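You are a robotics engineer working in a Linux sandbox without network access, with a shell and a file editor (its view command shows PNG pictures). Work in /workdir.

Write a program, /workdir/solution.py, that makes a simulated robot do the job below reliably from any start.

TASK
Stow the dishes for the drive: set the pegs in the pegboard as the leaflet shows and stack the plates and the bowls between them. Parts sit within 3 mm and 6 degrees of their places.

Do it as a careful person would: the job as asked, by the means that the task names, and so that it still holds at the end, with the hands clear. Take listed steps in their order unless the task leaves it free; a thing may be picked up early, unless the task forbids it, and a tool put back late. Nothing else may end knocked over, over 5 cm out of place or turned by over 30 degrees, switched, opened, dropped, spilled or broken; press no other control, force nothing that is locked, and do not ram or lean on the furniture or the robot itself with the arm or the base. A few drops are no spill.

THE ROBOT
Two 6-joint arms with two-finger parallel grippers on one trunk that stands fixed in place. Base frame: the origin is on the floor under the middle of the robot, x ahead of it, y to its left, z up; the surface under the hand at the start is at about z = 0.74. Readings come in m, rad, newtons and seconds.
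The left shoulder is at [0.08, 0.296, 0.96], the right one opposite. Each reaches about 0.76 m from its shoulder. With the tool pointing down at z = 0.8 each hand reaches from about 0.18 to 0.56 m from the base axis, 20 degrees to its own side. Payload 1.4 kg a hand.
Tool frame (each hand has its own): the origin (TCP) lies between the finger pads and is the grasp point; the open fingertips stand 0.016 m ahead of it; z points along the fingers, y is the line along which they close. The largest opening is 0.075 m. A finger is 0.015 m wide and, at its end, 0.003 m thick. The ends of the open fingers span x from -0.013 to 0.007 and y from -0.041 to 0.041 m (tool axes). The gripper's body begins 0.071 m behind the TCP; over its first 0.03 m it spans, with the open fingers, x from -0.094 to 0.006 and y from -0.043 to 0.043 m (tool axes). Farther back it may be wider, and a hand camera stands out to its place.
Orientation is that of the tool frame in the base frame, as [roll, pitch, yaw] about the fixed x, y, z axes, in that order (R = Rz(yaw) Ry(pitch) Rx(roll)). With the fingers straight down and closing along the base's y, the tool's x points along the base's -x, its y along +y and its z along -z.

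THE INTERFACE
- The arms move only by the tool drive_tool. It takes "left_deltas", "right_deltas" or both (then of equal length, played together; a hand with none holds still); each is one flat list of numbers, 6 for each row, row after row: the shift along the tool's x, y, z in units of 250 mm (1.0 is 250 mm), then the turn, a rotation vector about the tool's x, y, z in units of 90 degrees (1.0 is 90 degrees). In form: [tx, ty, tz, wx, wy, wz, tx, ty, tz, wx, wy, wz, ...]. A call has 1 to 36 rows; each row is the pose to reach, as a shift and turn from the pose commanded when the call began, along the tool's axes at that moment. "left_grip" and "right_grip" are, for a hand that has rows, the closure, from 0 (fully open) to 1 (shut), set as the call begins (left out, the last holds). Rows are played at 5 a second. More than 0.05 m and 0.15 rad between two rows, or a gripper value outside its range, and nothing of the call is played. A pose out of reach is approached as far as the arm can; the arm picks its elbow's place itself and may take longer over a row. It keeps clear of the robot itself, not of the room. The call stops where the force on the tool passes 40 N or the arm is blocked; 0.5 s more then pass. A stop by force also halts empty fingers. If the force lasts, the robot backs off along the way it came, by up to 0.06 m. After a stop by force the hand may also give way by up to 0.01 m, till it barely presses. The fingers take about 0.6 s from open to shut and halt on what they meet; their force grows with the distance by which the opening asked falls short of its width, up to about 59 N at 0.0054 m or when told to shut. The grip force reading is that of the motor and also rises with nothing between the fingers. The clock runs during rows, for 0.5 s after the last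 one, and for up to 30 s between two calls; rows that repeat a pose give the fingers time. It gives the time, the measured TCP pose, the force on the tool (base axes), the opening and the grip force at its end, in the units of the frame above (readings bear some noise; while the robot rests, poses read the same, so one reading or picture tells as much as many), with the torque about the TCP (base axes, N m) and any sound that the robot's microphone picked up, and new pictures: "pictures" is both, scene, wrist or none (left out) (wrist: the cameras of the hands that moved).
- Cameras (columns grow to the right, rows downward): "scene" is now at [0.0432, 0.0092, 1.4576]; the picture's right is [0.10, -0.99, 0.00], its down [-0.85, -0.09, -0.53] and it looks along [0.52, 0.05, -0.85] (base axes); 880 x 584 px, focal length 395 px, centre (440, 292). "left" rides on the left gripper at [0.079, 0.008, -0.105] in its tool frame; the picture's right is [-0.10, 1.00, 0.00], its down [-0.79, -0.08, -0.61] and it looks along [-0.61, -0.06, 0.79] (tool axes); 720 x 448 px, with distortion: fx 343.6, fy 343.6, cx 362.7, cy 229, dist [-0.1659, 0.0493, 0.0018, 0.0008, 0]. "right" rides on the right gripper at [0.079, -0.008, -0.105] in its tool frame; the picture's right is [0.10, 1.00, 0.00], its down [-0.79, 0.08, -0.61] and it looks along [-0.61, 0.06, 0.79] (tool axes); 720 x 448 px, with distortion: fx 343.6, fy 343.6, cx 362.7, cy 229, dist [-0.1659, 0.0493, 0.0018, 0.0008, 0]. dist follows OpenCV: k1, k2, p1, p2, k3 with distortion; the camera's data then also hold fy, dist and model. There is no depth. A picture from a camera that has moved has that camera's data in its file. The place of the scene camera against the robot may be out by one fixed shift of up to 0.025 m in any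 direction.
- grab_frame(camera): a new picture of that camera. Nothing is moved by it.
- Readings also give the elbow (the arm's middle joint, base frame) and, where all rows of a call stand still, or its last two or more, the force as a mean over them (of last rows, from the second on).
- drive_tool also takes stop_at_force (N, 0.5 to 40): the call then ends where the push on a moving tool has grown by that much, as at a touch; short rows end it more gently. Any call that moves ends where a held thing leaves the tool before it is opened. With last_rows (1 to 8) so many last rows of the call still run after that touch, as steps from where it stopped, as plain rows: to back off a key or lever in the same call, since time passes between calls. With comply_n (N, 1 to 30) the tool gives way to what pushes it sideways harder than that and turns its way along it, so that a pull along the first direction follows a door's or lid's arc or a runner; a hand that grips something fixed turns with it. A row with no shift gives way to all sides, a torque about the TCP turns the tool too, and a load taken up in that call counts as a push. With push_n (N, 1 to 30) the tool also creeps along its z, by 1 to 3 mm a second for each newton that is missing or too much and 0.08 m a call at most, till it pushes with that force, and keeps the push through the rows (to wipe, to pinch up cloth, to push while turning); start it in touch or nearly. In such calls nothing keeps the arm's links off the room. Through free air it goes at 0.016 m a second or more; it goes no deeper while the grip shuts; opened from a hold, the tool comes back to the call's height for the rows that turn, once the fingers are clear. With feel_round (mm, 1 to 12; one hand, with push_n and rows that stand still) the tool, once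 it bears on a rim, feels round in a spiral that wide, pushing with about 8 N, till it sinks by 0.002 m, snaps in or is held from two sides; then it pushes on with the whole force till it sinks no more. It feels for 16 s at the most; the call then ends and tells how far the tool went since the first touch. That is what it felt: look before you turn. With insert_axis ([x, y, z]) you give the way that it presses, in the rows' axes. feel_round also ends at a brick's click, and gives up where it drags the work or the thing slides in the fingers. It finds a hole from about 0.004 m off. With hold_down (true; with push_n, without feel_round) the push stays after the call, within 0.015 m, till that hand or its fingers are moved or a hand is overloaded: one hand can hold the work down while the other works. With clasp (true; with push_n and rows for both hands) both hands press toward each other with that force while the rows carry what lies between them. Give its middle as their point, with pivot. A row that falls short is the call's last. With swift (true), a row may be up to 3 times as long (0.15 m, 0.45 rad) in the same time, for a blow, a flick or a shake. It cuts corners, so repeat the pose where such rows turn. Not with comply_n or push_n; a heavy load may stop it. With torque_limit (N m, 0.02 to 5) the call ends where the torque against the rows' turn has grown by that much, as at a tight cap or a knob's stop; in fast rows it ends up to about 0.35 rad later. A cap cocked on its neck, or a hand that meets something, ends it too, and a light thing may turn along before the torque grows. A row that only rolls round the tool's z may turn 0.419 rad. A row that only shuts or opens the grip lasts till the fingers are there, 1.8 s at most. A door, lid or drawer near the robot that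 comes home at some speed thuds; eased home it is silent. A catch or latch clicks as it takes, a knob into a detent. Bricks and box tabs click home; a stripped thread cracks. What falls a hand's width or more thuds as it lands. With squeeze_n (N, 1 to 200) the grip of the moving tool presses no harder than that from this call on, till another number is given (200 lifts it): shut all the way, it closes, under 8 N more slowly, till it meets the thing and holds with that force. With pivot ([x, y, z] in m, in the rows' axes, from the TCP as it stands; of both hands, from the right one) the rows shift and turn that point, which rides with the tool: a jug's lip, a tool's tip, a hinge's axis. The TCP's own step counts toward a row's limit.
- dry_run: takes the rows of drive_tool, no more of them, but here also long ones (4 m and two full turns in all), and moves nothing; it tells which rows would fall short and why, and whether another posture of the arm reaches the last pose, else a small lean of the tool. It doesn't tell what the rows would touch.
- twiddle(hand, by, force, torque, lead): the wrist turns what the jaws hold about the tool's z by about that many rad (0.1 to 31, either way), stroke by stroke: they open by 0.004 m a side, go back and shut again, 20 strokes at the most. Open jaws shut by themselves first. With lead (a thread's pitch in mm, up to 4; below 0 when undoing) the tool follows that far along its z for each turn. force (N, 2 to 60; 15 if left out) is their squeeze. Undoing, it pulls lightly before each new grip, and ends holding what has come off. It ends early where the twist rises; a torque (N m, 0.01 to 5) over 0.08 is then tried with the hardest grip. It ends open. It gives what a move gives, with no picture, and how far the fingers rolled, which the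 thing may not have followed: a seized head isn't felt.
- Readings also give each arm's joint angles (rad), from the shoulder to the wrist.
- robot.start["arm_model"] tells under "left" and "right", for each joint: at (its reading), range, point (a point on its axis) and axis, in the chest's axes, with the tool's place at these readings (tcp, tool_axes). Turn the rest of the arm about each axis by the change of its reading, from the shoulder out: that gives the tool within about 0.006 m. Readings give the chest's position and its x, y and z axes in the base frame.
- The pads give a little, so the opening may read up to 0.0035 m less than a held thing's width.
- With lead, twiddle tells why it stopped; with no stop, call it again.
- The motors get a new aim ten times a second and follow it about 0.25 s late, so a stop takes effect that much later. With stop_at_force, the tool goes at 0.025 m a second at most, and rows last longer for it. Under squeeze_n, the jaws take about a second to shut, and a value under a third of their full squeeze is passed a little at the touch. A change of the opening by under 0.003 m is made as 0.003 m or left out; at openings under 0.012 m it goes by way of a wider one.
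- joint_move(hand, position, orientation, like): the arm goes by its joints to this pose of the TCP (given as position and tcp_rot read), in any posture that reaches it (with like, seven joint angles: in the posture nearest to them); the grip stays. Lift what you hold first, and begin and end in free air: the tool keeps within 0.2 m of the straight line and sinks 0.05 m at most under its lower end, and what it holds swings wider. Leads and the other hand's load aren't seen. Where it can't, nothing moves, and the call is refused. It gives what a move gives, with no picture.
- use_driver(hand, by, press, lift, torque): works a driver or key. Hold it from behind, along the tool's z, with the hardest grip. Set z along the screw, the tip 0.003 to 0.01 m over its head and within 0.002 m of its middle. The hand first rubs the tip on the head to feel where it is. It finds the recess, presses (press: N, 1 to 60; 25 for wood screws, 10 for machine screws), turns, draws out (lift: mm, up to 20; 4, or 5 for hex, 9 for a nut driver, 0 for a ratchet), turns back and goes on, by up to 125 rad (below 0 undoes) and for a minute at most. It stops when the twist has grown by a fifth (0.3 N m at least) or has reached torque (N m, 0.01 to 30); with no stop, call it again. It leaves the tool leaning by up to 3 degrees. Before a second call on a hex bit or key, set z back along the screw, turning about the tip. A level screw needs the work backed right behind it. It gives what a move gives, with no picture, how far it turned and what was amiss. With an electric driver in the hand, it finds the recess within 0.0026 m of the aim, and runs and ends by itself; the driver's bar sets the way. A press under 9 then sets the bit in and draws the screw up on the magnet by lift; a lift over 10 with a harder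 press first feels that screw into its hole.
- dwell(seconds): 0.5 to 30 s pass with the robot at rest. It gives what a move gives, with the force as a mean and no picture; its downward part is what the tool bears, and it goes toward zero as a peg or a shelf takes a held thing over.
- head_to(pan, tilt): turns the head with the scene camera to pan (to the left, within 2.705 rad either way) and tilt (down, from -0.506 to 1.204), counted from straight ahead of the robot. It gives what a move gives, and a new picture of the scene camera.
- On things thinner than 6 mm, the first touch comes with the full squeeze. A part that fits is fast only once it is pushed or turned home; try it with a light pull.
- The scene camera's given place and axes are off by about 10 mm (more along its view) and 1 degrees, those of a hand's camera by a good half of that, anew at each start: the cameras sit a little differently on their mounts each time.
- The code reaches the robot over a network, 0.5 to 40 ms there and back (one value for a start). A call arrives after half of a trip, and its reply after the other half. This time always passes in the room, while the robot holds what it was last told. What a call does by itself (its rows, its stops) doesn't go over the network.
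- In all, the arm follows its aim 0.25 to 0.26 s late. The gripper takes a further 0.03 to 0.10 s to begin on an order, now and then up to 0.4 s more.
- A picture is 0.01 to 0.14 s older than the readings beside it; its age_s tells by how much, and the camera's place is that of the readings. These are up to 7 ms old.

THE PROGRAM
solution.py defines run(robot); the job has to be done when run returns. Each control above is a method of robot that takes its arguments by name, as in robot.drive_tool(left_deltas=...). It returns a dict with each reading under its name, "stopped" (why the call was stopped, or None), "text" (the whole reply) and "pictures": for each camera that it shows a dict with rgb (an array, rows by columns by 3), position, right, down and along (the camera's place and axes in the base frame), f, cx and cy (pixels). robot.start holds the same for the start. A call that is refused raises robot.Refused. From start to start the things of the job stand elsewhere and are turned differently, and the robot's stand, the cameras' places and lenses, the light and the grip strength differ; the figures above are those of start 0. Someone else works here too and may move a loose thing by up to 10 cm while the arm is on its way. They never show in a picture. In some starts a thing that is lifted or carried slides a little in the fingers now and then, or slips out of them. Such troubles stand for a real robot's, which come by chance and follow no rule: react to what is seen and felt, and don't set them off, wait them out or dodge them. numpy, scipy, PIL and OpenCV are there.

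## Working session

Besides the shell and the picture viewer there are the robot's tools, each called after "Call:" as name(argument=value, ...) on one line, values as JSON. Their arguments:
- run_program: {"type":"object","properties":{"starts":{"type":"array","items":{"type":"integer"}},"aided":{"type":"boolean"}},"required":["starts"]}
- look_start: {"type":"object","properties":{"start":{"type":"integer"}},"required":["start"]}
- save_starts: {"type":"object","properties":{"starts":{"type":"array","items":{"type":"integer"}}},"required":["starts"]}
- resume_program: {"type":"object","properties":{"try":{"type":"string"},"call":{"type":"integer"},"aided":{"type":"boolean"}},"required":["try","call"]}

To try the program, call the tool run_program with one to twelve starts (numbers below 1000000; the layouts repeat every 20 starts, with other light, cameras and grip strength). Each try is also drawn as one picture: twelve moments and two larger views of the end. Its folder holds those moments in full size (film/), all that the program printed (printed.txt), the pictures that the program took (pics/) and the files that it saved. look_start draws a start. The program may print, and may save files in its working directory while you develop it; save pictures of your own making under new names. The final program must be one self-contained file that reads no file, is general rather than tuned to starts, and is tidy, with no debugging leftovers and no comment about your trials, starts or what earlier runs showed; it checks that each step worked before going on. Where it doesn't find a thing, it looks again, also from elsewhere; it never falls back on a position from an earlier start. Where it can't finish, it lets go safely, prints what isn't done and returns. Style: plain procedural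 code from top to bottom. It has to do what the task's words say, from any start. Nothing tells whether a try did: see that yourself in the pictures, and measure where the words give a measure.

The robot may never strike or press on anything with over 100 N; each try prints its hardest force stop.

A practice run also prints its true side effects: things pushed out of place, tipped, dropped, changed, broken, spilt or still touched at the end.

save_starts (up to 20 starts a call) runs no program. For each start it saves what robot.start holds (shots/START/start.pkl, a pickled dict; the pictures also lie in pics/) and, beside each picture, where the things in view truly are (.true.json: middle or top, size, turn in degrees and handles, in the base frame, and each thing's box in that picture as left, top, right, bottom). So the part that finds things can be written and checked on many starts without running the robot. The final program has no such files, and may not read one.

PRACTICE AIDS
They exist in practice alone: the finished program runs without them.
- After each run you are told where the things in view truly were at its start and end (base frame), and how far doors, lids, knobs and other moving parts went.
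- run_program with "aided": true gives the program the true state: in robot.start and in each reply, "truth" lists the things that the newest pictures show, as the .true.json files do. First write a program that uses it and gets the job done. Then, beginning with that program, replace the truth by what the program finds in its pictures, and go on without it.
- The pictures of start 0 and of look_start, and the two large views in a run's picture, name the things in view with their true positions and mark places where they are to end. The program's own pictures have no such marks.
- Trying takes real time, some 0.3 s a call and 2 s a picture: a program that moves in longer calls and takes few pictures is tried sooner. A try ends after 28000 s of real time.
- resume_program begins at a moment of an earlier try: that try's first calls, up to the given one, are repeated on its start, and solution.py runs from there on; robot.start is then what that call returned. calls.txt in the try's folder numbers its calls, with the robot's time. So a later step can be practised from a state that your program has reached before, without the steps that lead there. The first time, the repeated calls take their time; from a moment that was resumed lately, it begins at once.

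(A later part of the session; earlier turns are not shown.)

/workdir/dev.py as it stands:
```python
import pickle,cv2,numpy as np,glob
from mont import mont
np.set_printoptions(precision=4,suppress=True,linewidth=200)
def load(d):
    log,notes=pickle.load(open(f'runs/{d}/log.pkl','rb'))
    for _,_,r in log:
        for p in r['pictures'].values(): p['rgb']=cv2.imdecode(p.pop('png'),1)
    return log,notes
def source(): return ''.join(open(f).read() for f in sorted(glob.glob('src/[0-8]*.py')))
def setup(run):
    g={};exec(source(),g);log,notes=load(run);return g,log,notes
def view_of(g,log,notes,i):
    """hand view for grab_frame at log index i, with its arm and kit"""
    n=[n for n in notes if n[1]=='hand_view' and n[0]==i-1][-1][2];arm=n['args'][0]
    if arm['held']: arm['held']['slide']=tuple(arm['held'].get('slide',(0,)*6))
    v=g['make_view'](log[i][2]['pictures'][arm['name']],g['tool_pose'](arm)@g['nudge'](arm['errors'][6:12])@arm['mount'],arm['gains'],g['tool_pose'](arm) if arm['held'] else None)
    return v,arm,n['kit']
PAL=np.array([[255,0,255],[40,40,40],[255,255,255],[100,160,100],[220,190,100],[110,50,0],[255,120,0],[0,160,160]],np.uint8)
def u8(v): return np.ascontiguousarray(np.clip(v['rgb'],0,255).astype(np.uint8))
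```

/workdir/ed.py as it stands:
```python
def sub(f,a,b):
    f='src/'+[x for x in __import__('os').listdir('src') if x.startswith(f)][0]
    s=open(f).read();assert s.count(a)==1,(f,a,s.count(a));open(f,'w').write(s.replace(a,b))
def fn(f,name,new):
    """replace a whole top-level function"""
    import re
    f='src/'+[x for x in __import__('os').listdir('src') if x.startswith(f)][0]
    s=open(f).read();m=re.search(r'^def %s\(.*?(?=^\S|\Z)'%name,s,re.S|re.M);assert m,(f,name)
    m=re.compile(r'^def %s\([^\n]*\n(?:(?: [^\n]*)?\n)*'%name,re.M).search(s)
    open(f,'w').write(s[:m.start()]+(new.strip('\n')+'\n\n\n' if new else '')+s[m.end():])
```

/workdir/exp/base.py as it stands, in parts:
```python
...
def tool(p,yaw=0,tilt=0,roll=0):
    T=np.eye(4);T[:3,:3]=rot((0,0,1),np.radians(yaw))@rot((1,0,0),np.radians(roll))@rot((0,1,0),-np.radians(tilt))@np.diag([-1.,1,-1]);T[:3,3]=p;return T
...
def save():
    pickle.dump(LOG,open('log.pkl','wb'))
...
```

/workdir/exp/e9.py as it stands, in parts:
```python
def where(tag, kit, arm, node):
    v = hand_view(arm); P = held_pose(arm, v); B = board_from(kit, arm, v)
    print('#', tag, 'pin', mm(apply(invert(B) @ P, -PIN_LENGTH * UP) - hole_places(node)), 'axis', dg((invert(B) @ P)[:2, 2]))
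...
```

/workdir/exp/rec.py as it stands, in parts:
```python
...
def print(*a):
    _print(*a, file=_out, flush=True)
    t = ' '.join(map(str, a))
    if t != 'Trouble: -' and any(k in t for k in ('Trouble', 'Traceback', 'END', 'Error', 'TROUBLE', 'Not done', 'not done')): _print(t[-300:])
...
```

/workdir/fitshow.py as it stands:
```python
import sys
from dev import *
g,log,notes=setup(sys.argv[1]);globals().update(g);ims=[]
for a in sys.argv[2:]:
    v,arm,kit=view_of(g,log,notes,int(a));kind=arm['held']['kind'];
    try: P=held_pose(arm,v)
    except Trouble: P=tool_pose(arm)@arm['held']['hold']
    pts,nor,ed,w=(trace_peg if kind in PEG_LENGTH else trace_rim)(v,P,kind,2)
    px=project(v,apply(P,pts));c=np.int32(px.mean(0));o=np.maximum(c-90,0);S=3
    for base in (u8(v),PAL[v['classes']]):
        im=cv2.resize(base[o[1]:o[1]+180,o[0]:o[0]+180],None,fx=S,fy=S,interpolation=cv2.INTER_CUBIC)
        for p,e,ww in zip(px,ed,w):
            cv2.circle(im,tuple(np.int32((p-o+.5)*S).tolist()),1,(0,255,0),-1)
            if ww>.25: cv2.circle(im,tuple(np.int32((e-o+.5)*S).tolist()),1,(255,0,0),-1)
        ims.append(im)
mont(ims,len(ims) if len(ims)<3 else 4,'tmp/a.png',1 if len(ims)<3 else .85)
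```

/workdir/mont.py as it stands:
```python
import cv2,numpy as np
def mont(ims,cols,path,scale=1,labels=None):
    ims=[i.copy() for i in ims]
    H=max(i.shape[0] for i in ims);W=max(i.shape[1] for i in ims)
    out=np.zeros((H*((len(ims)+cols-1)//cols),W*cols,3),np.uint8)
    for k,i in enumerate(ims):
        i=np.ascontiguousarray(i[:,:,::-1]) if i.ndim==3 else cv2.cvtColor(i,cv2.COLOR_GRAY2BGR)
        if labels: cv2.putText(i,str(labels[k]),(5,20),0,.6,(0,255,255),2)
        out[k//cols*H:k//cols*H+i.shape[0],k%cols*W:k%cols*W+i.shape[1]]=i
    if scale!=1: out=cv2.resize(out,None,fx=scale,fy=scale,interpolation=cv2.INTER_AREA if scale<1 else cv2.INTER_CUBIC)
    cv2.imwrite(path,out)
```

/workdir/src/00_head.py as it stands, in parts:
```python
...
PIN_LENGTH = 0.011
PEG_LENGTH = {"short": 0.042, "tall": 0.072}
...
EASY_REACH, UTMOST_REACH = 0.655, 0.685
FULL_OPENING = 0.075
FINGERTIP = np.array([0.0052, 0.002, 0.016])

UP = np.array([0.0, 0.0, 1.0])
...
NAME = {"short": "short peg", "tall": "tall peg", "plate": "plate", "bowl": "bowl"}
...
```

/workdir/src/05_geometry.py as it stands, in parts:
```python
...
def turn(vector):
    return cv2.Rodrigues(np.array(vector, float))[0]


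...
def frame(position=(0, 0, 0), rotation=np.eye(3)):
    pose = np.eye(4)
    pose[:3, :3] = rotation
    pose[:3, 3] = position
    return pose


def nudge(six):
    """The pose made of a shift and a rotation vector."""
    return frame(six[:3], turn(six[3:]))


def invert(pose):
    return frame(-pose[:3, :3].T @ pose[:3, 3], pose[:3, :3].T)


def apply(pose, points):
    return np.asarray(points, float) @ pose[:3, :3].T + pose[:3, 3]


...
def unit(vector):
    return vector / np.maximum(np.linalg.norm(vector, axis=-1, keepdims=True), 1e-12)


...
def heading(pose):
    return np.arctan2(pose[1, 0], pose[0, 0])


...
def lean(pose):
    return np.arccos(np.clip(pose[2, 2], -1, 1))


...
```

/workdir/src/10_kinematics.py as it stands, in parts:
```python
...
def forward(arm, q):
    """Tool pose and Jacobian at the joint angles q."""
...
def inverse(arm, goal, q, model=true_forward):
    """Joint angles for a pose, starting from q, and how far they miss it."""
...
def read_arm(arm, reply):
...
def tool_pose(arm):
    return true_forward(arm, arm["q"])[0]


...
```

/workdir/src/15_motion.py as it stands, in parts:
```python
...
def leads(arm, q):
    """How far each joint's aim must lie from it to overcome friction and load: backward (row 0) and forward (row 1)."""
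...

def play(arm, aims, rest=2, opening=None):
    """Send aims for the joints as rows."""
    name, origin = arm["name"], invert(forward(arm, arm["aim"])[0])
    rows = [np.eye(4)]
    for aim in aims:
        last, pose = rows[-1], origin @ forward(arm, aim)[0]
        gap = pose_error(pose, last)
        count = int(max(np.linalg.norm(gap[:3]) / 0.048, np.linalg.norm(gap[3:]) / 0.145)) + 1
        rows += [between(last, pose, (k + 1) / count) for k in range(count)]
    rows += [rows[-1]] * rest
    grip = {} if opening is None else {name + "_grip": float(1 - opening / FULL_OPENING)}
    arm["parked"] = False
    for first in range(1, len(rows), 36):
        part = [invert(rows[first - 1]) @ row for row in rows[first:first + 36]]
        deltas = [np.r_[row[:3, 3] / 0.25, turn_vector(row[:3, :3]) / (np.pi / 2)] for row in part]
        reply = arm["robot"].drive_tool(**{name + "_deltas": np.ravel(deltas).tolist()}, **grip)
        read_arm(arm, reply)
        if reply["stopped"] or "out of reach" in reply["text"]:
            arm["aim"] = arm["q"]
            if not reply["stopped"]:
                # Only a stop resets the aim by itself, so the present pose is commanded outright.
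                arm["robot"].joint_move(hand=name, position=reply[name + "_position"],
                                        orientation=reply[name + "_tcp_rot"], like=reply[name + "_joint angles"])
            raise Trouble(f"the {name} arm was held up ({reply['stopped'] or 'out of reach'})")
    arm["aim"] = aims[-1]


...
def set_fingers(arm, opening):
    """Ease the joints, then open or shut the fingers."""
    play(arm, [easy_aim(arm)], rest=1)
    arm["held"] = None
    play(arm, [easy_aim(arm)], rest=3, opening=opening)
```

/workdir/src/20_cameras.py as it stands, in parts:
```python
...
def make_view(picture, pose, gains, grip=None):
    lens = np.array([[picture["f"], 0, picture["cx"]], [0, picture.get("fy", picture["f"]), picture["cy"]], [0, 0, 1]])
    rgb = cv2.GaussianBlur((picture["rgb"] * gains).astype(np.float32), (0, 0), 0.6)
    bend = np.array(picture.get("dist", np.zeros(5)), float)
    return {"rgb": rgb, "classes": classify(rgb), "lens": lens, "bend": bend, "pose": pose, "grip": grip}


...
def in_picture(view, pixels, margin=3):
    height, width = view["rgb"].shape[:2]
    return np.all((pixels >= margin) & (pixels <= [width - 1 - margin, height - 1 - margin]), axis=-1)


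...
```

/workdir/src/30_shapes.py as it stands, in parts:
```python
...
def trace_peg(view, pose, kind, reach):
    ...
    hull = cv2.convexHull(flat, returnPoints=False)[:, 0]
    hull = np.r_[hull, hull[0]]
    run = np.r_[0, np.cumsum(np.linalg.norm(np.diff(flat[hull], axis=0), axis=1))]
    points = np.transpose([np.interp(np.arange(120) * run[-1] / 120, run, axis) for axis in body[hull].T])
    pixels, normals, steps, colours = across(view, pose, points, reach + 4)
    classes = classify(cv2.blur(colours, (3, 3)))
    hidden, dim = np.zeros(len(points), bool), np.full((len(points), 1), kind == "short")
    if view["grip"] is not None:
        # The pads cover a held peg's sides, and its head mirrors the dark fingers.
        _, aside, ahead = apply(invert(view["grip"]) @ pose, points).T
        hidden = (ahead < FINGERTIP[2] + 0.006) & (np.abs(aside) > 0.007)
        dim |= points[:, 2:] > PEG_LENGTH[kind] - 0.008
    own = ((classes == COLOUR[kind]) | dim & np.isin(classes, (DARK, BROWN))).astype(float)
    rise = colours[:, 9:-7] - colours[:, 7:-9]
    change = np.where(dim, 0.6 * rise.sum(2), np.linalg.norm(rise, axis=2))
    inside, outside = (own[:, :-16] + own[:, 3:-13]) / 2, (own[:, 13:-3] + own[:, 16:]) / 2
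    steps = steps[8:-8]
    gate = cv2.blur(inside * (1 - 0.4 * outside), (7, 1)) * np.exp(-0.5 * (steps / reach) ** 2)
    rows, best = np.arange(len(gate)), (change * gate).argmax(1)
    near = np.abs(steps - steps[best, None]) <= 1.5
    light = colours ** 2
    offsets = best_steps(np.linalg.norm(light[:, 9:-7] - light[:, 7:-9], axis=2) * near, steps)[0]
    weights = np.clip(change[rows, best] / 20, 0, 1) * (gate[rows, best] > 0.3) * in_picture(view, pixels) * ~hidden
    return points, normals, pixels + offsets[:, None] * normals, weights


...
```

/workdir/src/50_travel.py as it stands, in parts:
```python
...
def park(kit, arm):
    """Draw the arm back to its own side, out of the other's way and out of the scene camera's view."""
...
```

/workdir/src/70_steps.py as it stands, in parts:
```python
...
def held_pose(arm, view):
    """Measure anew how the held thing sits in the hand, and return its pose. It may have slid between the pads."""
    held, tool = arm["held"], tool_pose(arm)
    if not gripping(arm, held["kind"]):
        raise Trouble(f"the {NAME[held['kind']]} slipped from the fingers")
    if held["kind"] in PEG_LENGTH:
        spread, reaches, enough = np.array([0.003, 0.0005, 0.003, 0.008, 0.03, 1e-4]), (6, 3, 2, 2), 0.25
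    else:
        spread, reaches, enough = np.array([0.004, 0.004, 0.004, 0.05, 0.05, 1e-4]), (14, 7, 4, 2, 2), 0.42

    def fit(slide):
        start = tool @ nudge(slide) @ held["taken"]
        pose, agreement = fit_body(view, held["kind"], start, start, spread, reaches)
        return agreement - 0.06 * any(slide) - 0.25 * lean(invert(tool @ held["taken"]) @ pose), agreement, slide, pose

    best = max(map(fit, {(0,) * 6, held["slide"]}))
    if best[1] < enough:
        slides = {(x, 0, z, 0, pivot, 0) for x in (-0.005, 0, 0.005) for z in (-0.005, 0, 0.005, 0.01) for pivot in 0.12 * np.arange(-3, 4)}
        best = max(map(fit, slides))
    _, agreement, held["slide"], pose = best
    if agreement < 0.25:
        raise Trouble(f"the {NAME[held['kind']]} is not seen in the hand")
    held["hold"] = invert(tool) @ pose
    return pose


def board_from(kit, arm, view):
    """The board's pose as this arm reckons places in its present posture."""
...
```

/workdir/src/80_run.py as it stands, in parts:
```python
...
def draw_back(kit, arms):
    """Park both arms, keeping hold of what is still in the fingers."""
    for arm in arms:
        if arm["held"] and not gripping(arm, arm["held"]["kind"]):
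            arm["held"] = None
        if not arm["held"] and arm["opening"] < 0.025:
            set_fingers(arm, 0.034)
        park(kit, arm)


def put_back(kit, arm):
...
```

```bash
cd /workdir && cat > tmp/offs.py <<'E'
import sys
from dev import *
from multiprocessing import Pool
exec(source())
np.set_printoptions(precision=0,suppress=True,linewidth=200)
def one(run):
    log,notes=pickle.load(open(f'runs/{run}/log.pkl','rb'));out=[]
    for h in('left','right'):
        arm=[k for i,t,k in notes if t=='transfer'][0]['arms'][h=='right']
        r=log[0][2];read_arm(arm,r);cmd=forward(arm,arm['q'])[0];aim=arm['q'];segs=[[]];why=['start']
        for i,(n,kw,r) in enumerate(log):
            if n=='drive_tool' and h+'_deltas' in kw:
                d=np.array(kw[h+'_deltas']).reshape(-1,6);q0=arm['q']
                prev=cmd@nudge(d[max(len(d)-6,0)]*([.25]*3+[np.pi/2]*3))
                cmd=cmd@nudge(d[-1]*([.25]*3+[np.pi/2]*3));read_arm(arm,r)
                if r['stopped']: cmd=forward(arm,arm['q'])[0];segs.append([]);why.append('own %d'%i);continue
                if np.allclose(d[-1],d[max(len(d)-3,0)]) and len(d)>5:
                    aim=inverse(arm,cmd,arm['q'],forward)[0];st=aim-inverse(arm,prev,arm['q'],forward)[0]
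                    L=leads({**arm,'held':None},arm['q']);res=aim-arm['q']-np.where(st>0,L[1],L[0])
                    segs[-1].append(np.where((np.abs(st)>0.015)&(st*(arm['q']-q0)>0)&(np.abs(arm['q']-q0)>.03),res,np.nan))
            elif r.get('stopped'):
                segs.append([]);why.append('other %d'%i)
                if len(sys.argv)>2: read_arm(arm,r);cmd=forward(arm,arm['q'])[0]
        for w,s in zip(why,segs):
            if len(s)>5: out.append((run,h,w,len(s),1000*np.nanmedian(s,0)))
    return out
if __name__=='__main__':
    import warnings;warnings.simplefilter('ignore')
    runs=[r[5:] for r in sorted(sum([glob.glob('runs/'+a+'*') for a in sys.argv[1].split(',')],[]))]
    with Pool(2) as p:
        for o in p.map(one,runs):
            for x in o: print(*x)
E
PYTHONPATH=.:$PYTHONPATH python3 tmp/offs.py 030_,031_ 2>/dev/null; echo;  PYTHONPATH=.:$PYTHONPATH python3 tmp/offs.py 030_start107,030_start110,031_start190,025_start35,021_start18 both 2>/dev/null
```

```text
030_start100 left start 81 [-0.  0. -1.  1. -1.  0.]
030_start100 right start 22 [-3.  0.  6. -4.  4. -6.]
030_start101 left start 47 [ 0.  0. -3.  2.  1. -1.]
030_start101 right start 55 [ 1. -1.  2. -2.  1. -2.]
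030_start102 left start 86 [-2.  3. -3.  1. -2. -1.]
030_start102 right start 15 [-5.  1.  1. -5.  1. -5.]
030_start103 left start 43 [ 0. -2.  0.  2.  3. -1.]
030_start103 right start 62 [-2. -1.  0. -0. -1. -1.]
030_start104 left start 69 [-1. -1.  1. -1. -2. -0.]
030_start104 right start 36 [-1. -0.  1. -2.  1.  0.]
030_start105 left start 92 [-2.  1. -2.  3. -2.  1.]
030_start105 right start 15 [-2.  1.  0. -2.  0. -3.]
030_start106 left start 52 [ 1. -1.  3. -2.  1. -2.]
030_start106 right start 58 [-0.  2. -3.  2.  2.  0.]
030_start107 left start 82 [ 1.  1. -1.  2. -0. -1.]
030_start107 right start 7 [ -3.  10. -10.   9.  -0.   1.]
030_start107 right other 441 17 [-11.   9. -15.   9.  -1.   1.]
030_start108 left start 37 [-2. -1.  1. -0. -1. -1.]
030_start108 right start 67 [-3. -1.  2. -3.  1. -2.]
030_start109 left start 40 [ 3.  0. -3.  3. -1. -2.]
030_start109 right start 62 [-1.  2. -5.  0. -2. -1.]
030_start110 left start 59 [-1. -0.  2.  0. -1.  1.]
030_start110 right start 44 [ 2. -0.  7. -2. -1.  1.]
030_start110 right own 394 13 [-4. -1. -2.  4.  4.  9.]
030_start110 right own 478 24 [-1. -3. -3. -1.  1. -8.]
030_start111 left start 50 [-0. -1.  1.  0.  1. -2.]
030_start111 right start 55 [ 0. -0. -1. -0.  2.  0.]
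031_start112 left start 38 [-2.  1. -2.  1.  2. -4.]
031_start112 right start 88 [-2. -2.  3. -0. -2. -1.]
031_start113 left start 64 [-0. -2.  1.  1.  2.  0.]
031_start113 right start 43 [ 0.  2. -1. -2. -1.  1.]
031_start114 left start 71 [-1. -0.  2. -0. -0. -1.]
031_start114 right start 37 [-3. -2.  3. -3. -2. -2.]
031_start115 left start 54 [-3. -2. -2.  1. -0. -2.]
031_start115 right start 56 [-3. -0.  3. -1.  2. -1.]
031_start116 left start 42 [ 1. -1.  1.  1. -2.  2.]
031_start116 right start 66 [-2.  1. -2.  2. -0. -2.]
031_start117 left start 74 [-3. -4.  3.  0. -2. -3.]
031_start117 right start 37 [-1. -2. -2.  2. -0.  1.]
031_start118 left start 107 [ 1.  1. -1. -1. -1.  3.]
031_start118 right start 7 [-2.  2.  5. -3. -1.  1.]
031_start119 left start 64 [-0. -2. -2.  2.  0. -1.]
031_start119 right start 37 [ 1. -2.  2. -3.  1. -1.]
031_start130 left start 57 [-0. -1. -1.  2. -1. -0.]
031_start130 right start 64 [-2.  2.  2.  0.  1. -2.]
031_start150 left start 57 [-1. -3.  3. -0. -1. -1.]
031_start150 right start 62 [-3.  2.  0. -4. -2. -1.]
031_start170 left start 57 [ 0.  2. -3.  1.  0. -1.]
031_start170 right start 71 [-1. -2.  5. -5.  2. -1.]
031_start190 left start 18 [ 1. -3.  1.  3.  1.  4.]
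031_start190 left own 114 60 [ -4. -10.   2. -13.   4.  -1.]
031_start190 right start 20 [2. 2. 9. 6. 1. 2.]
031_start190 right other 114 72 [ 20. -10.  -3.   2.   1.   8.]

021_start18 left start 60 [ 0.  1.  0. -3.  0. -0.]
021_start18 left own 259 12 [-1. -1. -3.  2.  1.  1.]
021_start18 left own 305 33 [-0.  0.  0.  0. -4.  2.]
021_start18 right start 7 [-1.  8.  6. -7.  2. -0.]
025_start35 left start 51 [ 3.  2. -2.  1.  1.  2.]
025_start35 right start 42 [ 1. -1.  1. -0.  6.  1.]
025_start35 right own 370 29 [-2. -1.  0. -0. -3. -1.]
030_start107 left start 82 [ 1.  1. -1.  2. -0. -1.]
030_start107 right start 7 [ -3.  10. -10.   9.  -0.   1.]
030_start107 right other 441 17 [-6.  2. -5. -0. -1. -1.]
030_start110 left start 59 [-1. -0.  2.  0. -1.  1.]
030_start110 right start 44 [ 2. -0.  7. -2. -1.  1.]
030_start110 right own 394 13 [-4. -1. -2.  4.  4.  9.]
030_start110 right own 478 24 [-1. -3. -3. -1.  1. -8.]
031_start190 left start 18 [ 1. -3.  1.  3.  1.  4.]
031_start190 left own 114 60 [ -4. -10.   2. -13.   4.  -1.]
031_start190 right start 20 [2. 2. 9. 6. 1. 2.]
031_start190 right other 114 72 [ 3.  1. -6.  1.  1.  4.]
```

```bash
cd /workdir && cat > tmp/pegviews.py <<'E'
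import sys
from dev import *
from multiprocessing import Pool
def one(run):
    log,notes=pickle.load(open(f'runs/{run}/log.pkl','rb'));out=[];n=0
    for i,tag,k in notes:
        if tag=='grasp': n=0
        if tag!='hand_view' or not k['args'][0]['held']: continue
        arm=k['args'][0]
        if arm['held']['kind'] not in ('short','tall'): continue
        n+=1
        if n>4 and '190' not in run: continue
        r=log[i+1][2];kit=k['kit']
        out.append(dict(run=run,i=i+1,arm=arm,kit={x:kit[x] for x in('board','placed')},pic=r['pictures'][arm['name']],truth=r.get('truth'),n=n))
    return out
if __name__=='__main__':
    runs=[r[5:] for r in sorted(sum([glob.glob('runs/'+a+'*') for a in sys.argv[1:]],[]))]
    with Pool(2) as p: R=sum(p.map(one,runs),[])
    pickle.dump(R,open('tmp/pegviews.pkl','wb'));print(len(R))
    for t in R[5]['truth']: print(t)
E
PYTHONPATH=.:$PYTHONPATH python3 tmp/pegviews.py 030_ 031_
```

```text
802
{'name': 'dish pegboard', 'centre': [0.53, 0.131, 0.747], 'size': [0.33, 0.18, 0.014], 'yaw': -89.0, 'tilt': 0, 'foot_top_z': [0.74, 0.754]}
{'name': 'short peg', 'centre': [0.362, 0.232, 0.771], 'size': [0.02, 0.02, 0.053], 'yaw': -88.0, 'tilt': 0, 'foot_top_z': [0.745, 0.798]}
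{'name': 'short peg', 'centre': [0.365, 0.153, 0.771], 'size': [0.02, 0.02, 0.053], 'yaw': -88.0, 'tilt': 0, 'foot_top_z': [0.745, 0.798]}
{'name': 'short peg', 'centre': [0.593, 0.151, 0.79], 'size': [0.02, 0.02, 0.053], 'yaw': -60.0, 'tilt': 2, 'foot_top_z': [0.763, 0.817]}
{'name': 'short peg', 'centre': [0.586, 0.272, 0.769], 'size': [0.02, 0.02, 0.053], 'yaw': -87.0, 'tilt': 0, 'foot_top_z': [0.743, 0.796]}
{'name': 'tall peg', 'centre': [0.364, 0.192, 0.786], 'size': [0.02, 0.02, 0.083], 'yaw': -88.0, 'tilt': 0, 'foot_top_z': [0.745, 0.828]}
{'name': 'tall peg', 'centre': [0.368, 0.073, 0.786], 'size': [0.02, 0.02, 0.083], 'yaw': -88.0, 'tilt': 0, 'foot_top_z': [0.745, 0.828]}
{'name': 'tall peg', 'centre': [0.37, 0.033, 0.786], 'size': [0.02, 0.02, 0.083], 'yaw': -88.0, 'tilt': 0, 'foot_top_z': [0.745, 0.828]}
{'name': 'tall peg', 'centre': [0.373, -0.047, 0.786], 'size': [0.02, 0.02, 0.083], 'yaw': -88.0, 'tilt': 0, 'foot_top_z': [0.745, 0.828]}
{'name': 'camping plate', 'centre': [0.411, 0.399, 0.755], 'size': [0.145, 0.145, 0.03], 'yaw': -100.0, 'tilt': 0, 'foot_top_z': [0.74, 0.77]}
{'name': 'camping plate', 'centre': [0.584, 0.402, 0.755], 'size': [0.145, 0.145, 0.03], 'yaw': -91.0, 'tilt': 0, 'foot_top_z': [0.74, 0.77]}
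{'name': 'camping bowl', 'centre': [0.385, -0.168, 0.764], 'size': [0.102, 0.102, 0.048], 'yaw': -89.0, 'tilt': 0, 'foot_top_z': [0.74, 0.788]}
{'name': 'camping bowl', 'centre': [0.542, -0.254, 0.764], 'size': [0.102, 0.102, 0.048], 'yaw': -100.0, 'tilt': 0, 'foot_top_z': [0.74, 0.788]}
{'name': 'camping bowl', 'centre': [0.589, -0.129, 0.764], 'size': [0.102, 0.102, 0.048], 'yaw': -94.0, 'tilt': 0, 'foot_top_z': [0.74, 0.788]}
{'name': 'leaflet', 'centre': [0.813, 0.181, 0.873], 'size': [0.42, 0.193, 0.265], 'yaw': -82.0, 'tilt': 0, 'foot_top_z': [0.74, 1.005]}
{'name': 'peg holder', 'centre': [0.367, 0.093, 0.748], 'size': [0.32, 0.05, 0.016], 'yaw': -88.0, 'tilt': 0, 'foot_top_z': [0.74, 0.756]}
```

```bash
cd /workdir && cp -r src old/src_v7 && cat > pegerr.py <<'E'
import sys,copy
from dev import *
from multiprocessing import Pool
exec(source())
for f in sys.argv[1:]:
    if f.endswith('.py'): exec(open(f).read())
D=pickle.load(open('tmp/pegviews.pkl','rb'))
_fb=fit_body;LAST=[]
def fit_body(*a,**k):
    r=_fb(*a,**k);LAST.append(r);return r
def mk(d):
    arm=copy.deepcopy(d['arm']);p=dict(d['pic']);p['rgb']=cv2.imdecode(p['png'],1);tool=tool_pose(arm)
    arm['held']['slide']=(0,)*6
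    return make_view(p,tool@nudge(arm['errors'][6:12])@arm['mount'],arm['gains'],tool),arm
def one(d):
    v,arm=mk(d);kind=arm['held']['kind'];kit=d['kit'];LAST.clear()
    try: P=held_pose(arm,v)
    except Trouble: return [np.nan]*8
    ag=[a for p,a in LAST if p is P][0];nf=len(LAST)
    try: B=board_from(kit,arm,v)
    except Trouble: return [np.nan]*8
    T=[t for t in d['truth'] if t['name']=='dish pegboard']
    if not T: return [np.nan]*8
    TB=frame([*T[0]['centre'][:2],.754],turn(np.radians(T[0]['yaw']+90)*UP))
    TB=frame(TB[:3,3],turn(heading(kit['board'])*UP)) if abs(heading(kit['board'])-heading(TB))<.012 else TB
    c=apply(invert(B)@P,(PEG_LENGTH[kind]-PIN_LENGTH)/2*UP)
    C=np.array([apply(invert(TB),t['centre']) for t in d['truth'] if t['name']==NAME[kind]])
    if not len(C): return [np.nan]*8
    e=c-C[np.linalg.norm(C-c,axis=1).argmin()]
    a=unit((c-apply(invert(B),v['pose'][:3,3]))*[1,1,0])
    return 1000*e@a,1000*e@np.cross(UP,a),1000*e[2],ag,nf,np.degrees(lean(invert(frame(rotation=np.diag([1,-1,-1.])))@arm['held']['grip']['hold'])),np.degrees(lean(invert(arm['held']['taken'])@arm['held']['hold'])),kind=='tall'
if __name__=='__main__':
    with Pool(2) as p: R=np.array(p.map(one,D),float)
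    np.save('tmp/pegerr.npy',R)
    print('nan',np.isnan(R[:,0]).sum(),'slide searches',(R[:,4]>1).sum())
    for t in (0,1):
        for lo,hi in((0,17),(17,32),(32,47),(47,60)):
            m=(R[:,7]==t)&(R[:,5]>lo)&(R[:,5]<hi)
            if m.any(): print('tall ' if t else 'short',lo,hi,m.sum(),'mean',R[m,:3].mean(0).round(2),'std',R[m,:3].std(0).round(2),'max',np.abs(R[m,:3]).max(0).round(1),'ag',np.percentile(R[m,3],[0,5,50,100]).round(2),'lean',R[m,6].max().round(1))
    for d,r in zip(D,R):
        if '-v' in sys.argv and not np.linalg.norm(r[:3])<3: print(d['run'],d['i'],r.round(2))
E
time python3 pegerr.py
```

```text
nan 6 slide searches 17
short 0 17 66 mean [ 0.18  0.28 -0.1 ] std [1.02 0.67 0.48] max [2.8 1.7 1. ] ag [0.45 0.49 0.55 0.57] lean 1.1
short 17 32 135 mean [-0.07  0.17  0.19] std [0.88 0.71 0.35] max [2.4 2.  1. ] ag [0.43 0.46 0.51 0.56] lean 1.0
short 32 47 105 mean [ 0.14  0.16 -0.17] std [1.02 0.76 0.54] max [4.7 2.3 2. ] ag [0.36 0.4  0.46 0.51] lean 0.8
short 47 60 116 mean [1.02 0.28 0.02] std [1.89 0.66 0.58] max [7.9 2.1 4.7] ag [0.25 0.25 0.32 0.43] lean 20.5
tall  0 17 6 mean [-0.29 -0.54 -0.26] std [0.82 0.53 0.32] max [1.5 1.2 0.6] ag [0.48 0.5  0.59 0.62] lean 0.4
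tall  17 32 179 mean [ 0.2   0.14 -0.14] std [0.97 0.6  0.46] max [2.7 2.5 1.8] ag [0.33 0.47 0.58 0.63] lean 1.4
tall  32 47 116 mean [ 0.23  0.01 -0.34] std [0.93 0.69 0.5 ] max [2.5 2.1 1.5] ag [0.36 0.43 0.53 0.6 ] lean 0.7
tall  47 60 73 mean [-0.06  0.35 -0.09] std [0.49 0.46 0.35] max [0.9 1.4 0.8] ag [0.36 0.41 0.48 0.53] lean 0.8
real	0m58.766s
user	1m43.916s
sys	0m2.603s
```

```bash
cd /workdir && cat > tmp/e1.py <<'E'
from ed import *
sub('30','''        # The pads cover a held peg's sides, and its head mirrors the dark fingers.
        _, aside, ahead = apply(invert(view["grip"]) @ pose, points).T
        hidden = (ahead < FINGERTIP[2] + 0.006) & (np.abs(aside) > 0.007)
''','''        # The pads cover a held peg's sides, and its head mirrors the dark fingers.
        eye, held = apply(invert(view["grip"]), view["pose"][:3, 3]), apply(invert(view["grip"]) @ pose, points)
        hidden = (np.cross(FINGERTIP + MARGIN * UP - eye, held - eye)[:, 1] < 0) & (np.abs(held[:, 1]) > 0.007)
''')
sub('30','''in_picture(view, pixels) * ~hidden
    return points, normals, pixels + offsets[:, None] * normals, weights
''','''in_picture(view, pixels)
    return [values[~hidden] for values in (points, normals, pixels + offsets[:, None] * normals, weights)]
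''')
sub('00','FULL_OPENING = 0.075','FULL_OPENING = 0.075\nMARGIN = 0.004')
E
PYTHONPATH=.:$PYTHONPATH python3 tmp/e1.py; for m in 0.002 0.006; do echo "MARGIN=$m" > tmp/m.py; echo $m; python3 pegerr.py tmp/m.py; done
```

```text
0.002
nan 0 slide searches 0
short 0 17 66 mean [ 0.16  0.28 -0.09] std [1.02 0.67 0.47] max [2.8 1.7 1.1] ag [0.84 0.92 1.   1.  ] lean 1.1
short 17 32 135 mean [-0.06  0.17  0.19] std [0.88 0.71 0.35] max [2.4 1.9 1. ] ag [0.89 0.93 1.   1.  ] lean 1.1
short 32 47 105 mean [ 0.14  0.17 -0.17] std [0.98 0.75 0.51] max [4.5 2.3 1.9] ag [0.81 0.85 0.97 1.  ] lean 0.9
short 47 60 122 mean [-0.01  0.18 -0.14] std [1.63 0.61 0.69] max [8.7 1.8 4.4] ag [0.29 0.55 0.97 1.  ] lean 2.1
tall  0 17 6 mean [-0.28 -0.54 -0.27] std [0.82 0.53 0.31] max [1.4 1.2 0.6] ag [0.77 0.81 0.97 0.99] lean 0.4
tall  17 32 179 mean [ 0.21  0.14 -0.13] std [0.97 0.61 0.46] max [2.8 2.5 1.9] ag [0.57 0.77 0.95 1.  ] lean 1.4
tall  32 47 116 mean [ 0.19  0.01 -0.32] std [0.91 0.69 0.48] max [2.6 2.1 1.5] ag [0.64 0.75 0.91 1.  ] lean 0.9
tall  47 60 73 mean [-0.06  0.36 -0.09] std [0.5  0.45 0.35] max [1.  1.4 0.8] ag [0.73 0.8  0.94 1.  ] lean 0.8
0.006
nan 0 slide searches 0
short 0 17 66 mean [ 0.2   0.28 -0.12] std [1.03 0.67 0.45] max [2.9 1.7 1. ] ag [0.87 0.92 1.   1.  ] lean 0.9
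short 17 32 135 mean [-0.06  0.17  0.19] std [0.88 0.71 0.35] max [2.4 2.  1. ] ag [0.88 0.92 1.   1.  ] lean 1.0
short 32 47 105 mean [ 0.15  0.17 -0.18] std [0.99 0.76 0.52] max [4.6 2.3 1.9] ag [0.8  0.84 0.97 1.  ] lean 0.9
short 47 60 122 mean [-0.09  0.17 -0.13] std [1.85 0.62 0.61] max [9.1 1.8 3. ] ag [0.28 0.44 0.97 1.  ] lean 2.0
tall  0 17 6 mean [-0.29 -0.54 -0.26] std [0.79 0.52 0.29] max [1.4 1.2 0.6] ag [0.76 0.79 0.96 1.  ] lean 0.4
tall  17 32 179 mean [ 0.21  0.14 -0.14] std [0.98 0.6  0.45] max [2.8 2.4 1.5] ag [0.55 0.78 0.95 1.  ] lean 1.4
tall  32 47 116 mean [ 0.2   0.01 -0.32] std [0.91 0.69 0.49] max [2.5 2.1 1.5] ag [0.61 0.74 0.92 1.  ] lean 0.8
tall  47 60 73 mean [-0.07  0.35 -0.09] std [0.5  0.45 0.35] max [1.  1.4 0.8] ag [0.74 0.79 0.94 1.  ] lean 0.8
```

```bash
cd /workdir && echo "MARGIN=0.002" > tmp/m.py; python3 pegerr.py tmp/m.py -v | tail -n +10; python3 - <<'E'
import numpy as np,pickle
R=np.load('/workdir/tmp/pegerr.npy');D=pickle.load(open('/workdir/tmp/pegviews.pkl','rb'))
print([(d['run'][4:],d['i'],round(r[3],2)) for d,r in zip(D,R) if r[3]<.7])
E
```

```text
030_start104 244 [ 2.75 -0.21 -1.43  0.82  1.   30.    0.43  1.  ]
031_start190 50 [ 2.91 -1.11 -1.39  1.    1.   45.    0.55  0.  ]
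031_start190 52 [ 4.21 -1.08 -1.73  1.    1.   45.    0.62  0.  ]
031_start190 54 [ 4.54  0.26 -1.94  1.    1.   45.    0.59  0.  ]
031_start190 56 [ 2.97 -1.9  -1.53  0.97  1.   45.    0.55  0.  ]
031_start190 74 [-3.53  1.12  0.96  1.    1.   55.    0.09  0.  ]
031_start190 175 [-8.69 -0.3  -2.59  0.34  1.   55.    2.06  0.  ]
031_start190 240 [-0.82  0.12 -4.44  0.54  1.   55.    0.24  0.  ]
031_start190 245 [-4.28 -0.53 -2.3   0.29  1.   55.    1.42  0.  ]
031_start190 327 [-5.56 -0.02 -1.5   0.38  1.   55.    0.99  0.  ]
031_start190 367 [-4.39  0.53 -2.14  0.42  1.   55.    1.36  0.  ]
031_start190 398 [-7.49  1.11 -3.    0.43  1.   55.    1.82  0.  ]
[('start105', 275, np.float64(0.57)), ('start107', 282, np.float64(0.64)), ('start117', 132, np.float64(0.64)), ('start190', 135, np.float64(0.69)), ('start190', 175, np.float64(0.34)), ('start190', 240, np.float64(0.54)), ('start190', 245, np.float64(0.29)), ('start190', 292, np.float64(0.62)), ('start190', 304, np.float64(0.68)), ('start190', 316, np.float64(0.44)), ('start190', 327, np.float64(0.38)), ('start190', 344, np.float64(0.68)), ('start190', 356, np.float64(0.68)), ('start190', 367, np.float64(0.42)), ('start190', 398, np.float64(0.43))]
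```

```bash
cd /workdir && sed -i 's/^MARGIN = 0.004/MARGIN = 0.002/' src/00_head.py && python3 fitshow.py 031_start190 175 245 327 398
```

```text
(no output)
```

View /workdir/tmp/a.png

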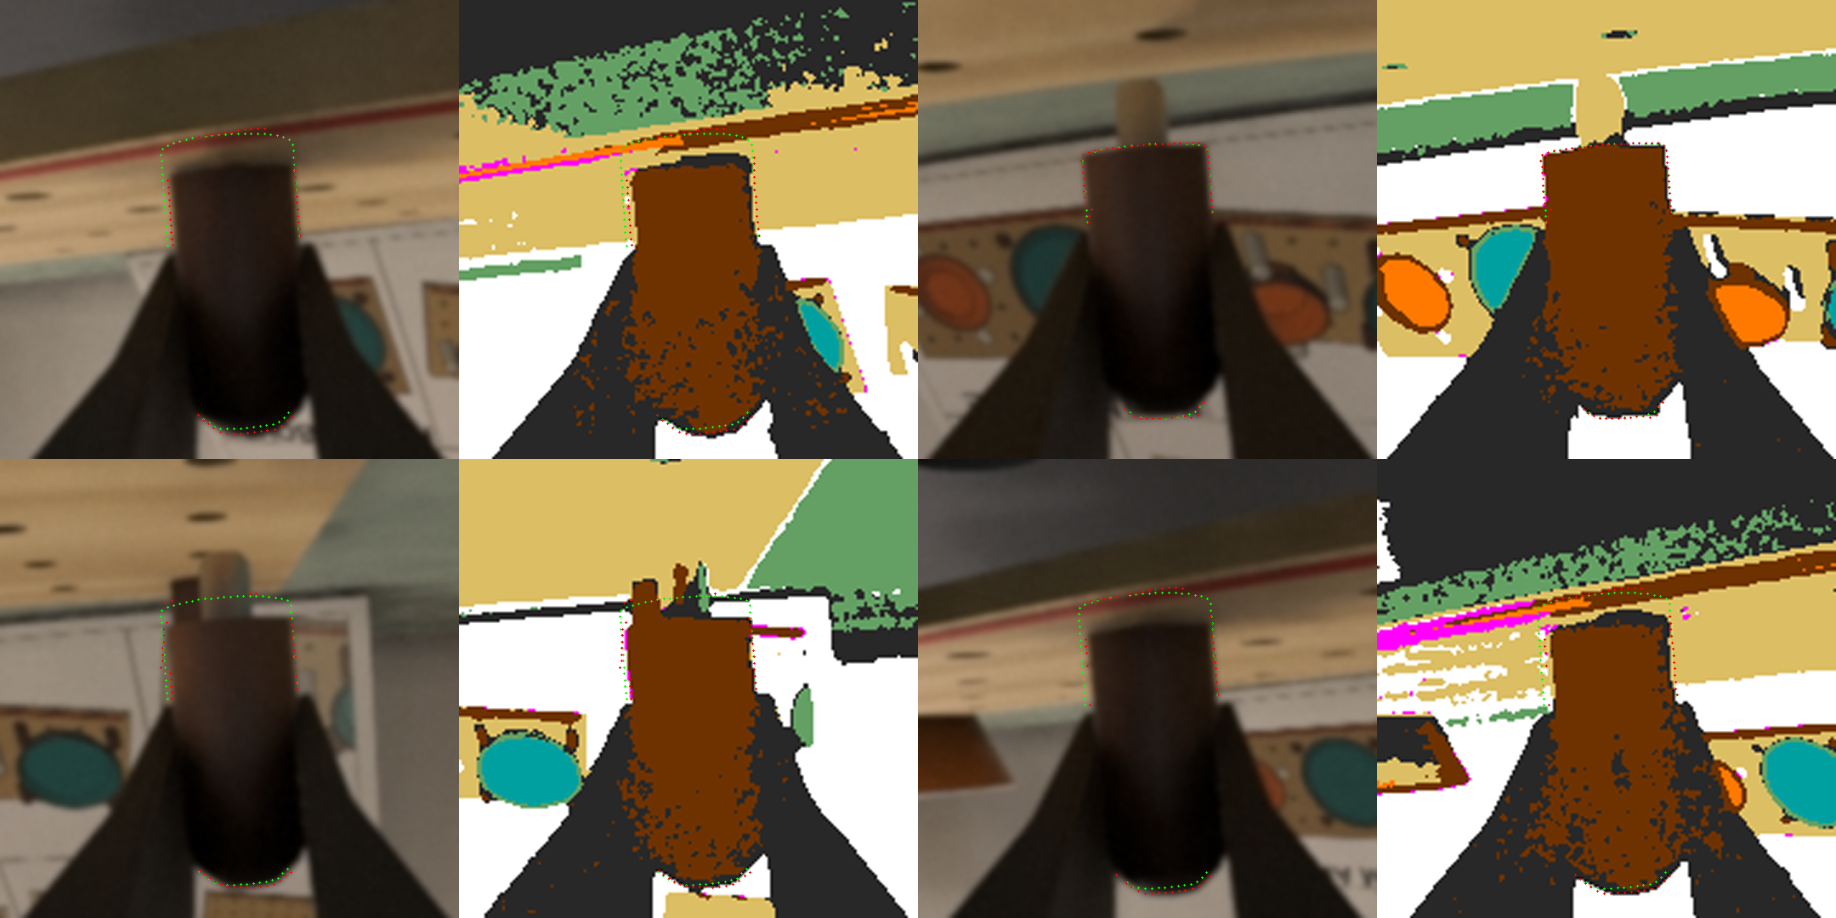

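```bash
cd /workdir && cat > tmp/e1.py <<'E'
from ed import *
sub('00','\nMARGIN = 0.002','')
sub('30','FINGERTIP + MARGIN * UP','FINGERTIP + 0.002 * UP')
sub('70','(6, 3, 2, 2), 0.25','(6, 3, 2, 2), 0.72')
sub('70','    if agreement < 0.25:','    if agreement < 0.6 * enough:')
E
PYTHONPATH=.:$PYTHONPATH python3 tmp/e1.py; python3 pegerr.py -v;  python3 - <<'E'
import numpy as np,pickle
R=np.load('/workdir/tmp/pegerr.npy');D=pickle.load(open('/workdir/tmp/pegviews.pkl','rb'))
for d,r in zip(D,R):
    if r[4]>1: print(d['run'][4:],d['i'],r.round(2))
E
```

```text
nan 0 slide searches 20
short 0 17 66 mean [ 0.16  0.28 -0.09] std [1.02 0.67 0.47] max [2.8 1.7 1.1] ag [0.84 0.92 1.   1.  ] lean 1.1
short 17 32 135 mean [-0.06  0.17  0.19] std [0.88 0.71 0.35] max [2.4 1.9 1. ] ag [0.89 0.93 1.   1.  ] lean 1.1
short 32 47 105 mean [ 0.14  0.17 -0.17] std [0.98 0.75 0.51] max [4.5 2.3 1.9] ag [0.81 0.85 0.97 1.  ] lean 0.9
short 47 60 122 mean [0.34 0.2  0.02] std [1.01 0.62 0.32] max [3.5 1.8 1. ] ag [0.76 0.88 0.97 1.  ] lean 5.1
tall  0 17 6 mean [-0.28 -0.54 -0.27] std [0.82 0.53 0.31] max [1.4 1.2 0.6] ag [0.77 0.81 0.97 0.99] lean 0.4
tall  17 32 179 mean [ 0.21  0.14 -0.12] std [0.97 0.61 0.47] max [2.8 2.5 1.9] ag [0.63 0.77 0.95 1.  ] lean 6.0
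tall  32 47 116 mean [ 0.19  0.01 -0.32] std [0.91 0.69 0.48] max [2.6 2.1 1.5] ag [0.64 0.75 0.91 1.  ] lean 0.9
tall  47 60 73 mean [-0.06  0.36 -0.09] std [0.5  0.45 0.35] max [1.  1.4 0.8] ag [0.73 0.8  0.94 1.  ] lean 0.8
030_start104 244 [ 2.75 -0.21 -1.43  0.82  1.   30.    0.43  1.  ]
031_start190 50 [ 2.91 -1.11 -1.39  1.    1.   45.    0.55  0.  ]
031_start190 52 [ 4.21 -1.08 -1.73  1.    1.   45.    0.62  0.  ]
031_start190 54 [ 4.54  0.26 -1.94  1.    1.   45.    0.59  0.  ]
031_start190 56 [ 2.97 -1.9  -1.53  0.97  1.   45.    0.55  0.  ]
031_start190 74 [-3.53  1.12  0.96  1.    1.   55.    0.09  0.  ]
start105 275 [ 2.03e+00  2.80e-01 -5.40e-01  6.30e-01  8.50e+01  3.00e+01  6.00e-02
  1.00e+00]
start107 282 [ 1.31  0.77  1.22  0.75 85.   20.    5.95  1.  ]
start110 277 [ 0.19  0.38 -0.88  0.72 85.   40.    0.42  1.  ]
start117 132 [-0.35 -0.89  0.13  0.64 85.   35.    0.21  1.  ]
start117 135 [-0.41 -0.94 -0.2   0.71 85.   35.    0.27  1.  ]
start117 144 [ 0.77 -0.78 -1.24  0.7  85.   35.    0.14  1.  ]
start117 197 [-0.46 -0.09 -0.78  0.71 85.   20.    0.73  1.  ]
start150 251 [ 9.6e-01  7.0e-02 -6.9e-01  7.2e-01  8.5e+01  4.0e+01  1.4e-01  1.0e+00]
start190 135 [ 1.23 -0.62  0.33  0.9  85.   55.    0.28  0.  ]
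start190 175 [-6.5e-01  2.8e-01  2.0e-02  9.3e-01  8.5e+01  5.5e+01  1.2e-01  0.0e+00]
start190 240 [-1.41e+00  1.00e-01  4.00e-02  9.30e-01  8.50e+01  5.50e+01  5.00e-01
  0.00e+00]
start190 245 [ 1.67 -0.11  0.19  0.95 85.   55.    0.21  0.  ]
start190 292 [-0.91  0.35  0.26  0.82 85.   55.    4.67  0.  ]
start190 304 [ 2.   -0.58 -0.09  0.93 85.   55.    1.14  0.  ]
start190 316 [ 1.09  0.15  0.47  0.87 85.   55.    4.51  0.  ]
start190 327 [-9.40e-01  3.90e-01  4.00e-02  8.90e-01  8.50e+01  5.50e+01  5.14e+00
  0.00e+00]
start190 344 [ 2.82  0.26  0.35  0.9  85.   55.    0.37  0.  ]
start190 356 [ 0.24  0.67 -0.65  0.92 85.   55.    4.43  0.  ]
start190 367 [ 1.95  1.05 -0.09  0.76 85.   55.    0.63  0.  ]
start190 398 [ 1.25  1.74 -0.34  1.   85.   55.    0.17  0.  ]
```

```bash
cd /workdir && cat > tmp/e1.py <<'E'
from ed import *
sub('70','''        spread, reaches, enough = np.array([0.003, 0.0005, 0.003, 0.008, 0.03, 1e-4]), (6, 3, 2, 2), 0.72
''','''        spread, reaches, enough, firmness = np.array([0.003, 0.0005, 0.003, 0.008, 0.03, 1e-4]), (6, 3, 2, 2), 0.7, 1.0
''')
sub('70','''        spread, reaches, enough = np.array([0.004, 0.004, 0.004, 0.05, 0.05, 1e-4]), (14, 7, 4, 2, 2), 0.42
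''','''        spread, reaches, enough, firmness = np.array([0.004, 0.004, 0.004, 0.05, 0.05, 1e-4]), (14, 7, 4, 2, 2), 0.42, 0.25
''')
sub('70','- 0.25 * lean(','- firmness * lean(')
sub('15','''def play(arm, aims''','''def anchor(arm):
    """Command the arm's present pose outright. Rows count from the commanded pose, which a stop of either arm changes."""
    robot, name = arm["robot"], arm["name"]
    reply = robot.dwell(seconds=0.5)
    read_arm(arm, reply)
    arm["aim"] = arm["q"]
    read_arm(arm, robot.joint_move(hand=name, position=reply[name + "_position"], orientation=reply[name + "_tcp_rot"],
                                   like=reply[name + "_joint angles"]))


def play(arm, aims''')
sub('15','''            if not reply["stopped"]:
                # Only a stop resets the aim by itself, so the present pose is commanded outright.
                arm["robot"].joint_move(hand=name, position=reply[name + "_position"],
                                        orientation=reply[name + "_tcp_rot"], like=reply[name + "_joint angles"])
''','''            if not reply["stopped"]:
                anchor(arm)
''')
sub('80','''            set_fingers(arm, 0.034)
        park(kit, arm)
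''','''            set_fingers(arm, 0.034)
        park(kit, arm)
        anchor(arm)
''')
E
PYTHONPATH=.:$PYTHONPATH python3 tmp/e1.py; python3 pegerr.py | head -9; grep -n "Trouble\|plan \|transfer\|!!\|fault\|CHECK" runs/031_start112/trace.txt | cut -c1-170 | tail -32
```

```text
nan 0 slide searches 15
short 0 17 66 mean [ 0.16  0.28 -0.09] std [1.02 0.67 0.47] max [2.8 1.7 1.1] ag [0.84 0.92 1.   1.  ] lean 1.1
short 17 32 135 mean [-0.06  0.17  0.19] std [0.88 0.71 0.35] max [2.4 1.9 1. ] ag [0.89 0.93 1.   1.  ] lean 1.1
short 32 47 105 mean [ 0.14  0.17 -0.17] std [0.98 0.75 0.51] max [4.5 2.3 1.9] ag [0.81 0.85 0.97 1.  ] lean 0.9
short 47 60 122 mean [0.4  0.2  0.02] std [1.01 0.62 0.33] max [3.5 1.8 1. ] ag [0.76 0.87 0.97 1.  ] lean 1.4
tall  0 17 6 mean [-0.28 -0.54 -0.27] std [0.82 0.53 0.31] max [1.4 1.2 0.6] ag [0.77 0.81 0.97 0.99] lean 0.4
tall  17 32 179 mean [ 0.21  0.14 -0.13] std [0.97 0.61 0.46] max [2.8 2.5 1.9] ag [0.63 0.77 0.95 1.  ] lean 1.4
tall  32 47 116 mean [ 0.19  0.01 -0.32] std [0.91 0.69 0.48] max [2.6 2.1 1.5] ag [0.64 0.75 0.91 1.  ] lean 0.9
tall  47 60 73 mean [-0.06  0.36 -0.09] std [0.5  0.45 0.35] max [1.  1.4 0.8] ag [0.73 0.8  0.94 1.  ] lean 0.8
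271:262    CHECK [-0.0, -0.2, -0.1] [0.0, 0.0] 0.98
272:262    check_place fault 0.06
273:262 transfer ======== plate t=387 real=642
274:262    plan ('left', 1.9, [407.9, 255.3, 770.4], [582.7, 31.4, 783.8], -9.0)
317:301    CHECK [0.3, 0.3, -0.1] [-0.3, -0.1] 0.85
318:301    check_place fault 0.13
319:301 transfer ======== plate t=441 real=735
320:301    plan ('left', 1.5, [624.2, 258.5, 770.1], [582.7, 31.4, 793.0], -9.0)
388:347    CHECK [0.1, -0.1, -0.5] [-0.2, 0.0] 0.83
389:347    check_place fault 0.13
390:347 transfer ======== bowl t=494 real=841
391:347    plan ('right', 1.8, [406.9, -289.7, 788.1], [597.4, -128.0, 801.8], -9.0)
444:398    CHECK [2.1, 1.3, 0.1] [-0.3, 0.0] 0.68
447:400    CHECK [2.2, 1.3, 0.0] [-0.2, -0.0] 0.72
448:400    check_place fault 0.86
500:451    CHECK [2.0, 2.1, 0.2] [-0.4, 0.1] 0.68
503:453    CHECK [2.1, 2.1, 0.0] [-0.2, -0.0] 0.74
504:453    check_place fault 1.00
541:488    CHECK [2.0, 2.2, 0.3] [-0.3, 0.1] 0.67
544:490    CHECK [2.2, 2.3, 0.0] [-0.2, -0.1] 0.73
545:490    check_place fault 1.07
546:490 transfer ======== bowl t=666 real=1169
547:490    plan ('right', 1.3, [599.7, -310.3, 787.9], [597.4, -128.0, 811.8], -9.0)
638:548    CHECK [1.6, 1.3, 0.1] [-0.2, 0.0] 0.68
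641:550    CHECK [1.7, 1.3, 0.2] [-0.2, 0.1] 0.75
642:550    check_place fault 0.77
723:606    CHECK [0.6, 1.1, 0.3] [-0.2, 0.1] 0.74
724:606    check_place fault 0.51
725:606 transfer ======== bowl t=787 real=1407
726:606    plan ('right', 1.3, [387.9, -435.2, 787.9], [597.4, -128.0, 821.8], -9.0)
776:652    CHECK [1.2, 0.1, -0.1] [-0.5, -0.1] 0.82
777:652    check_place fault 0.34
```

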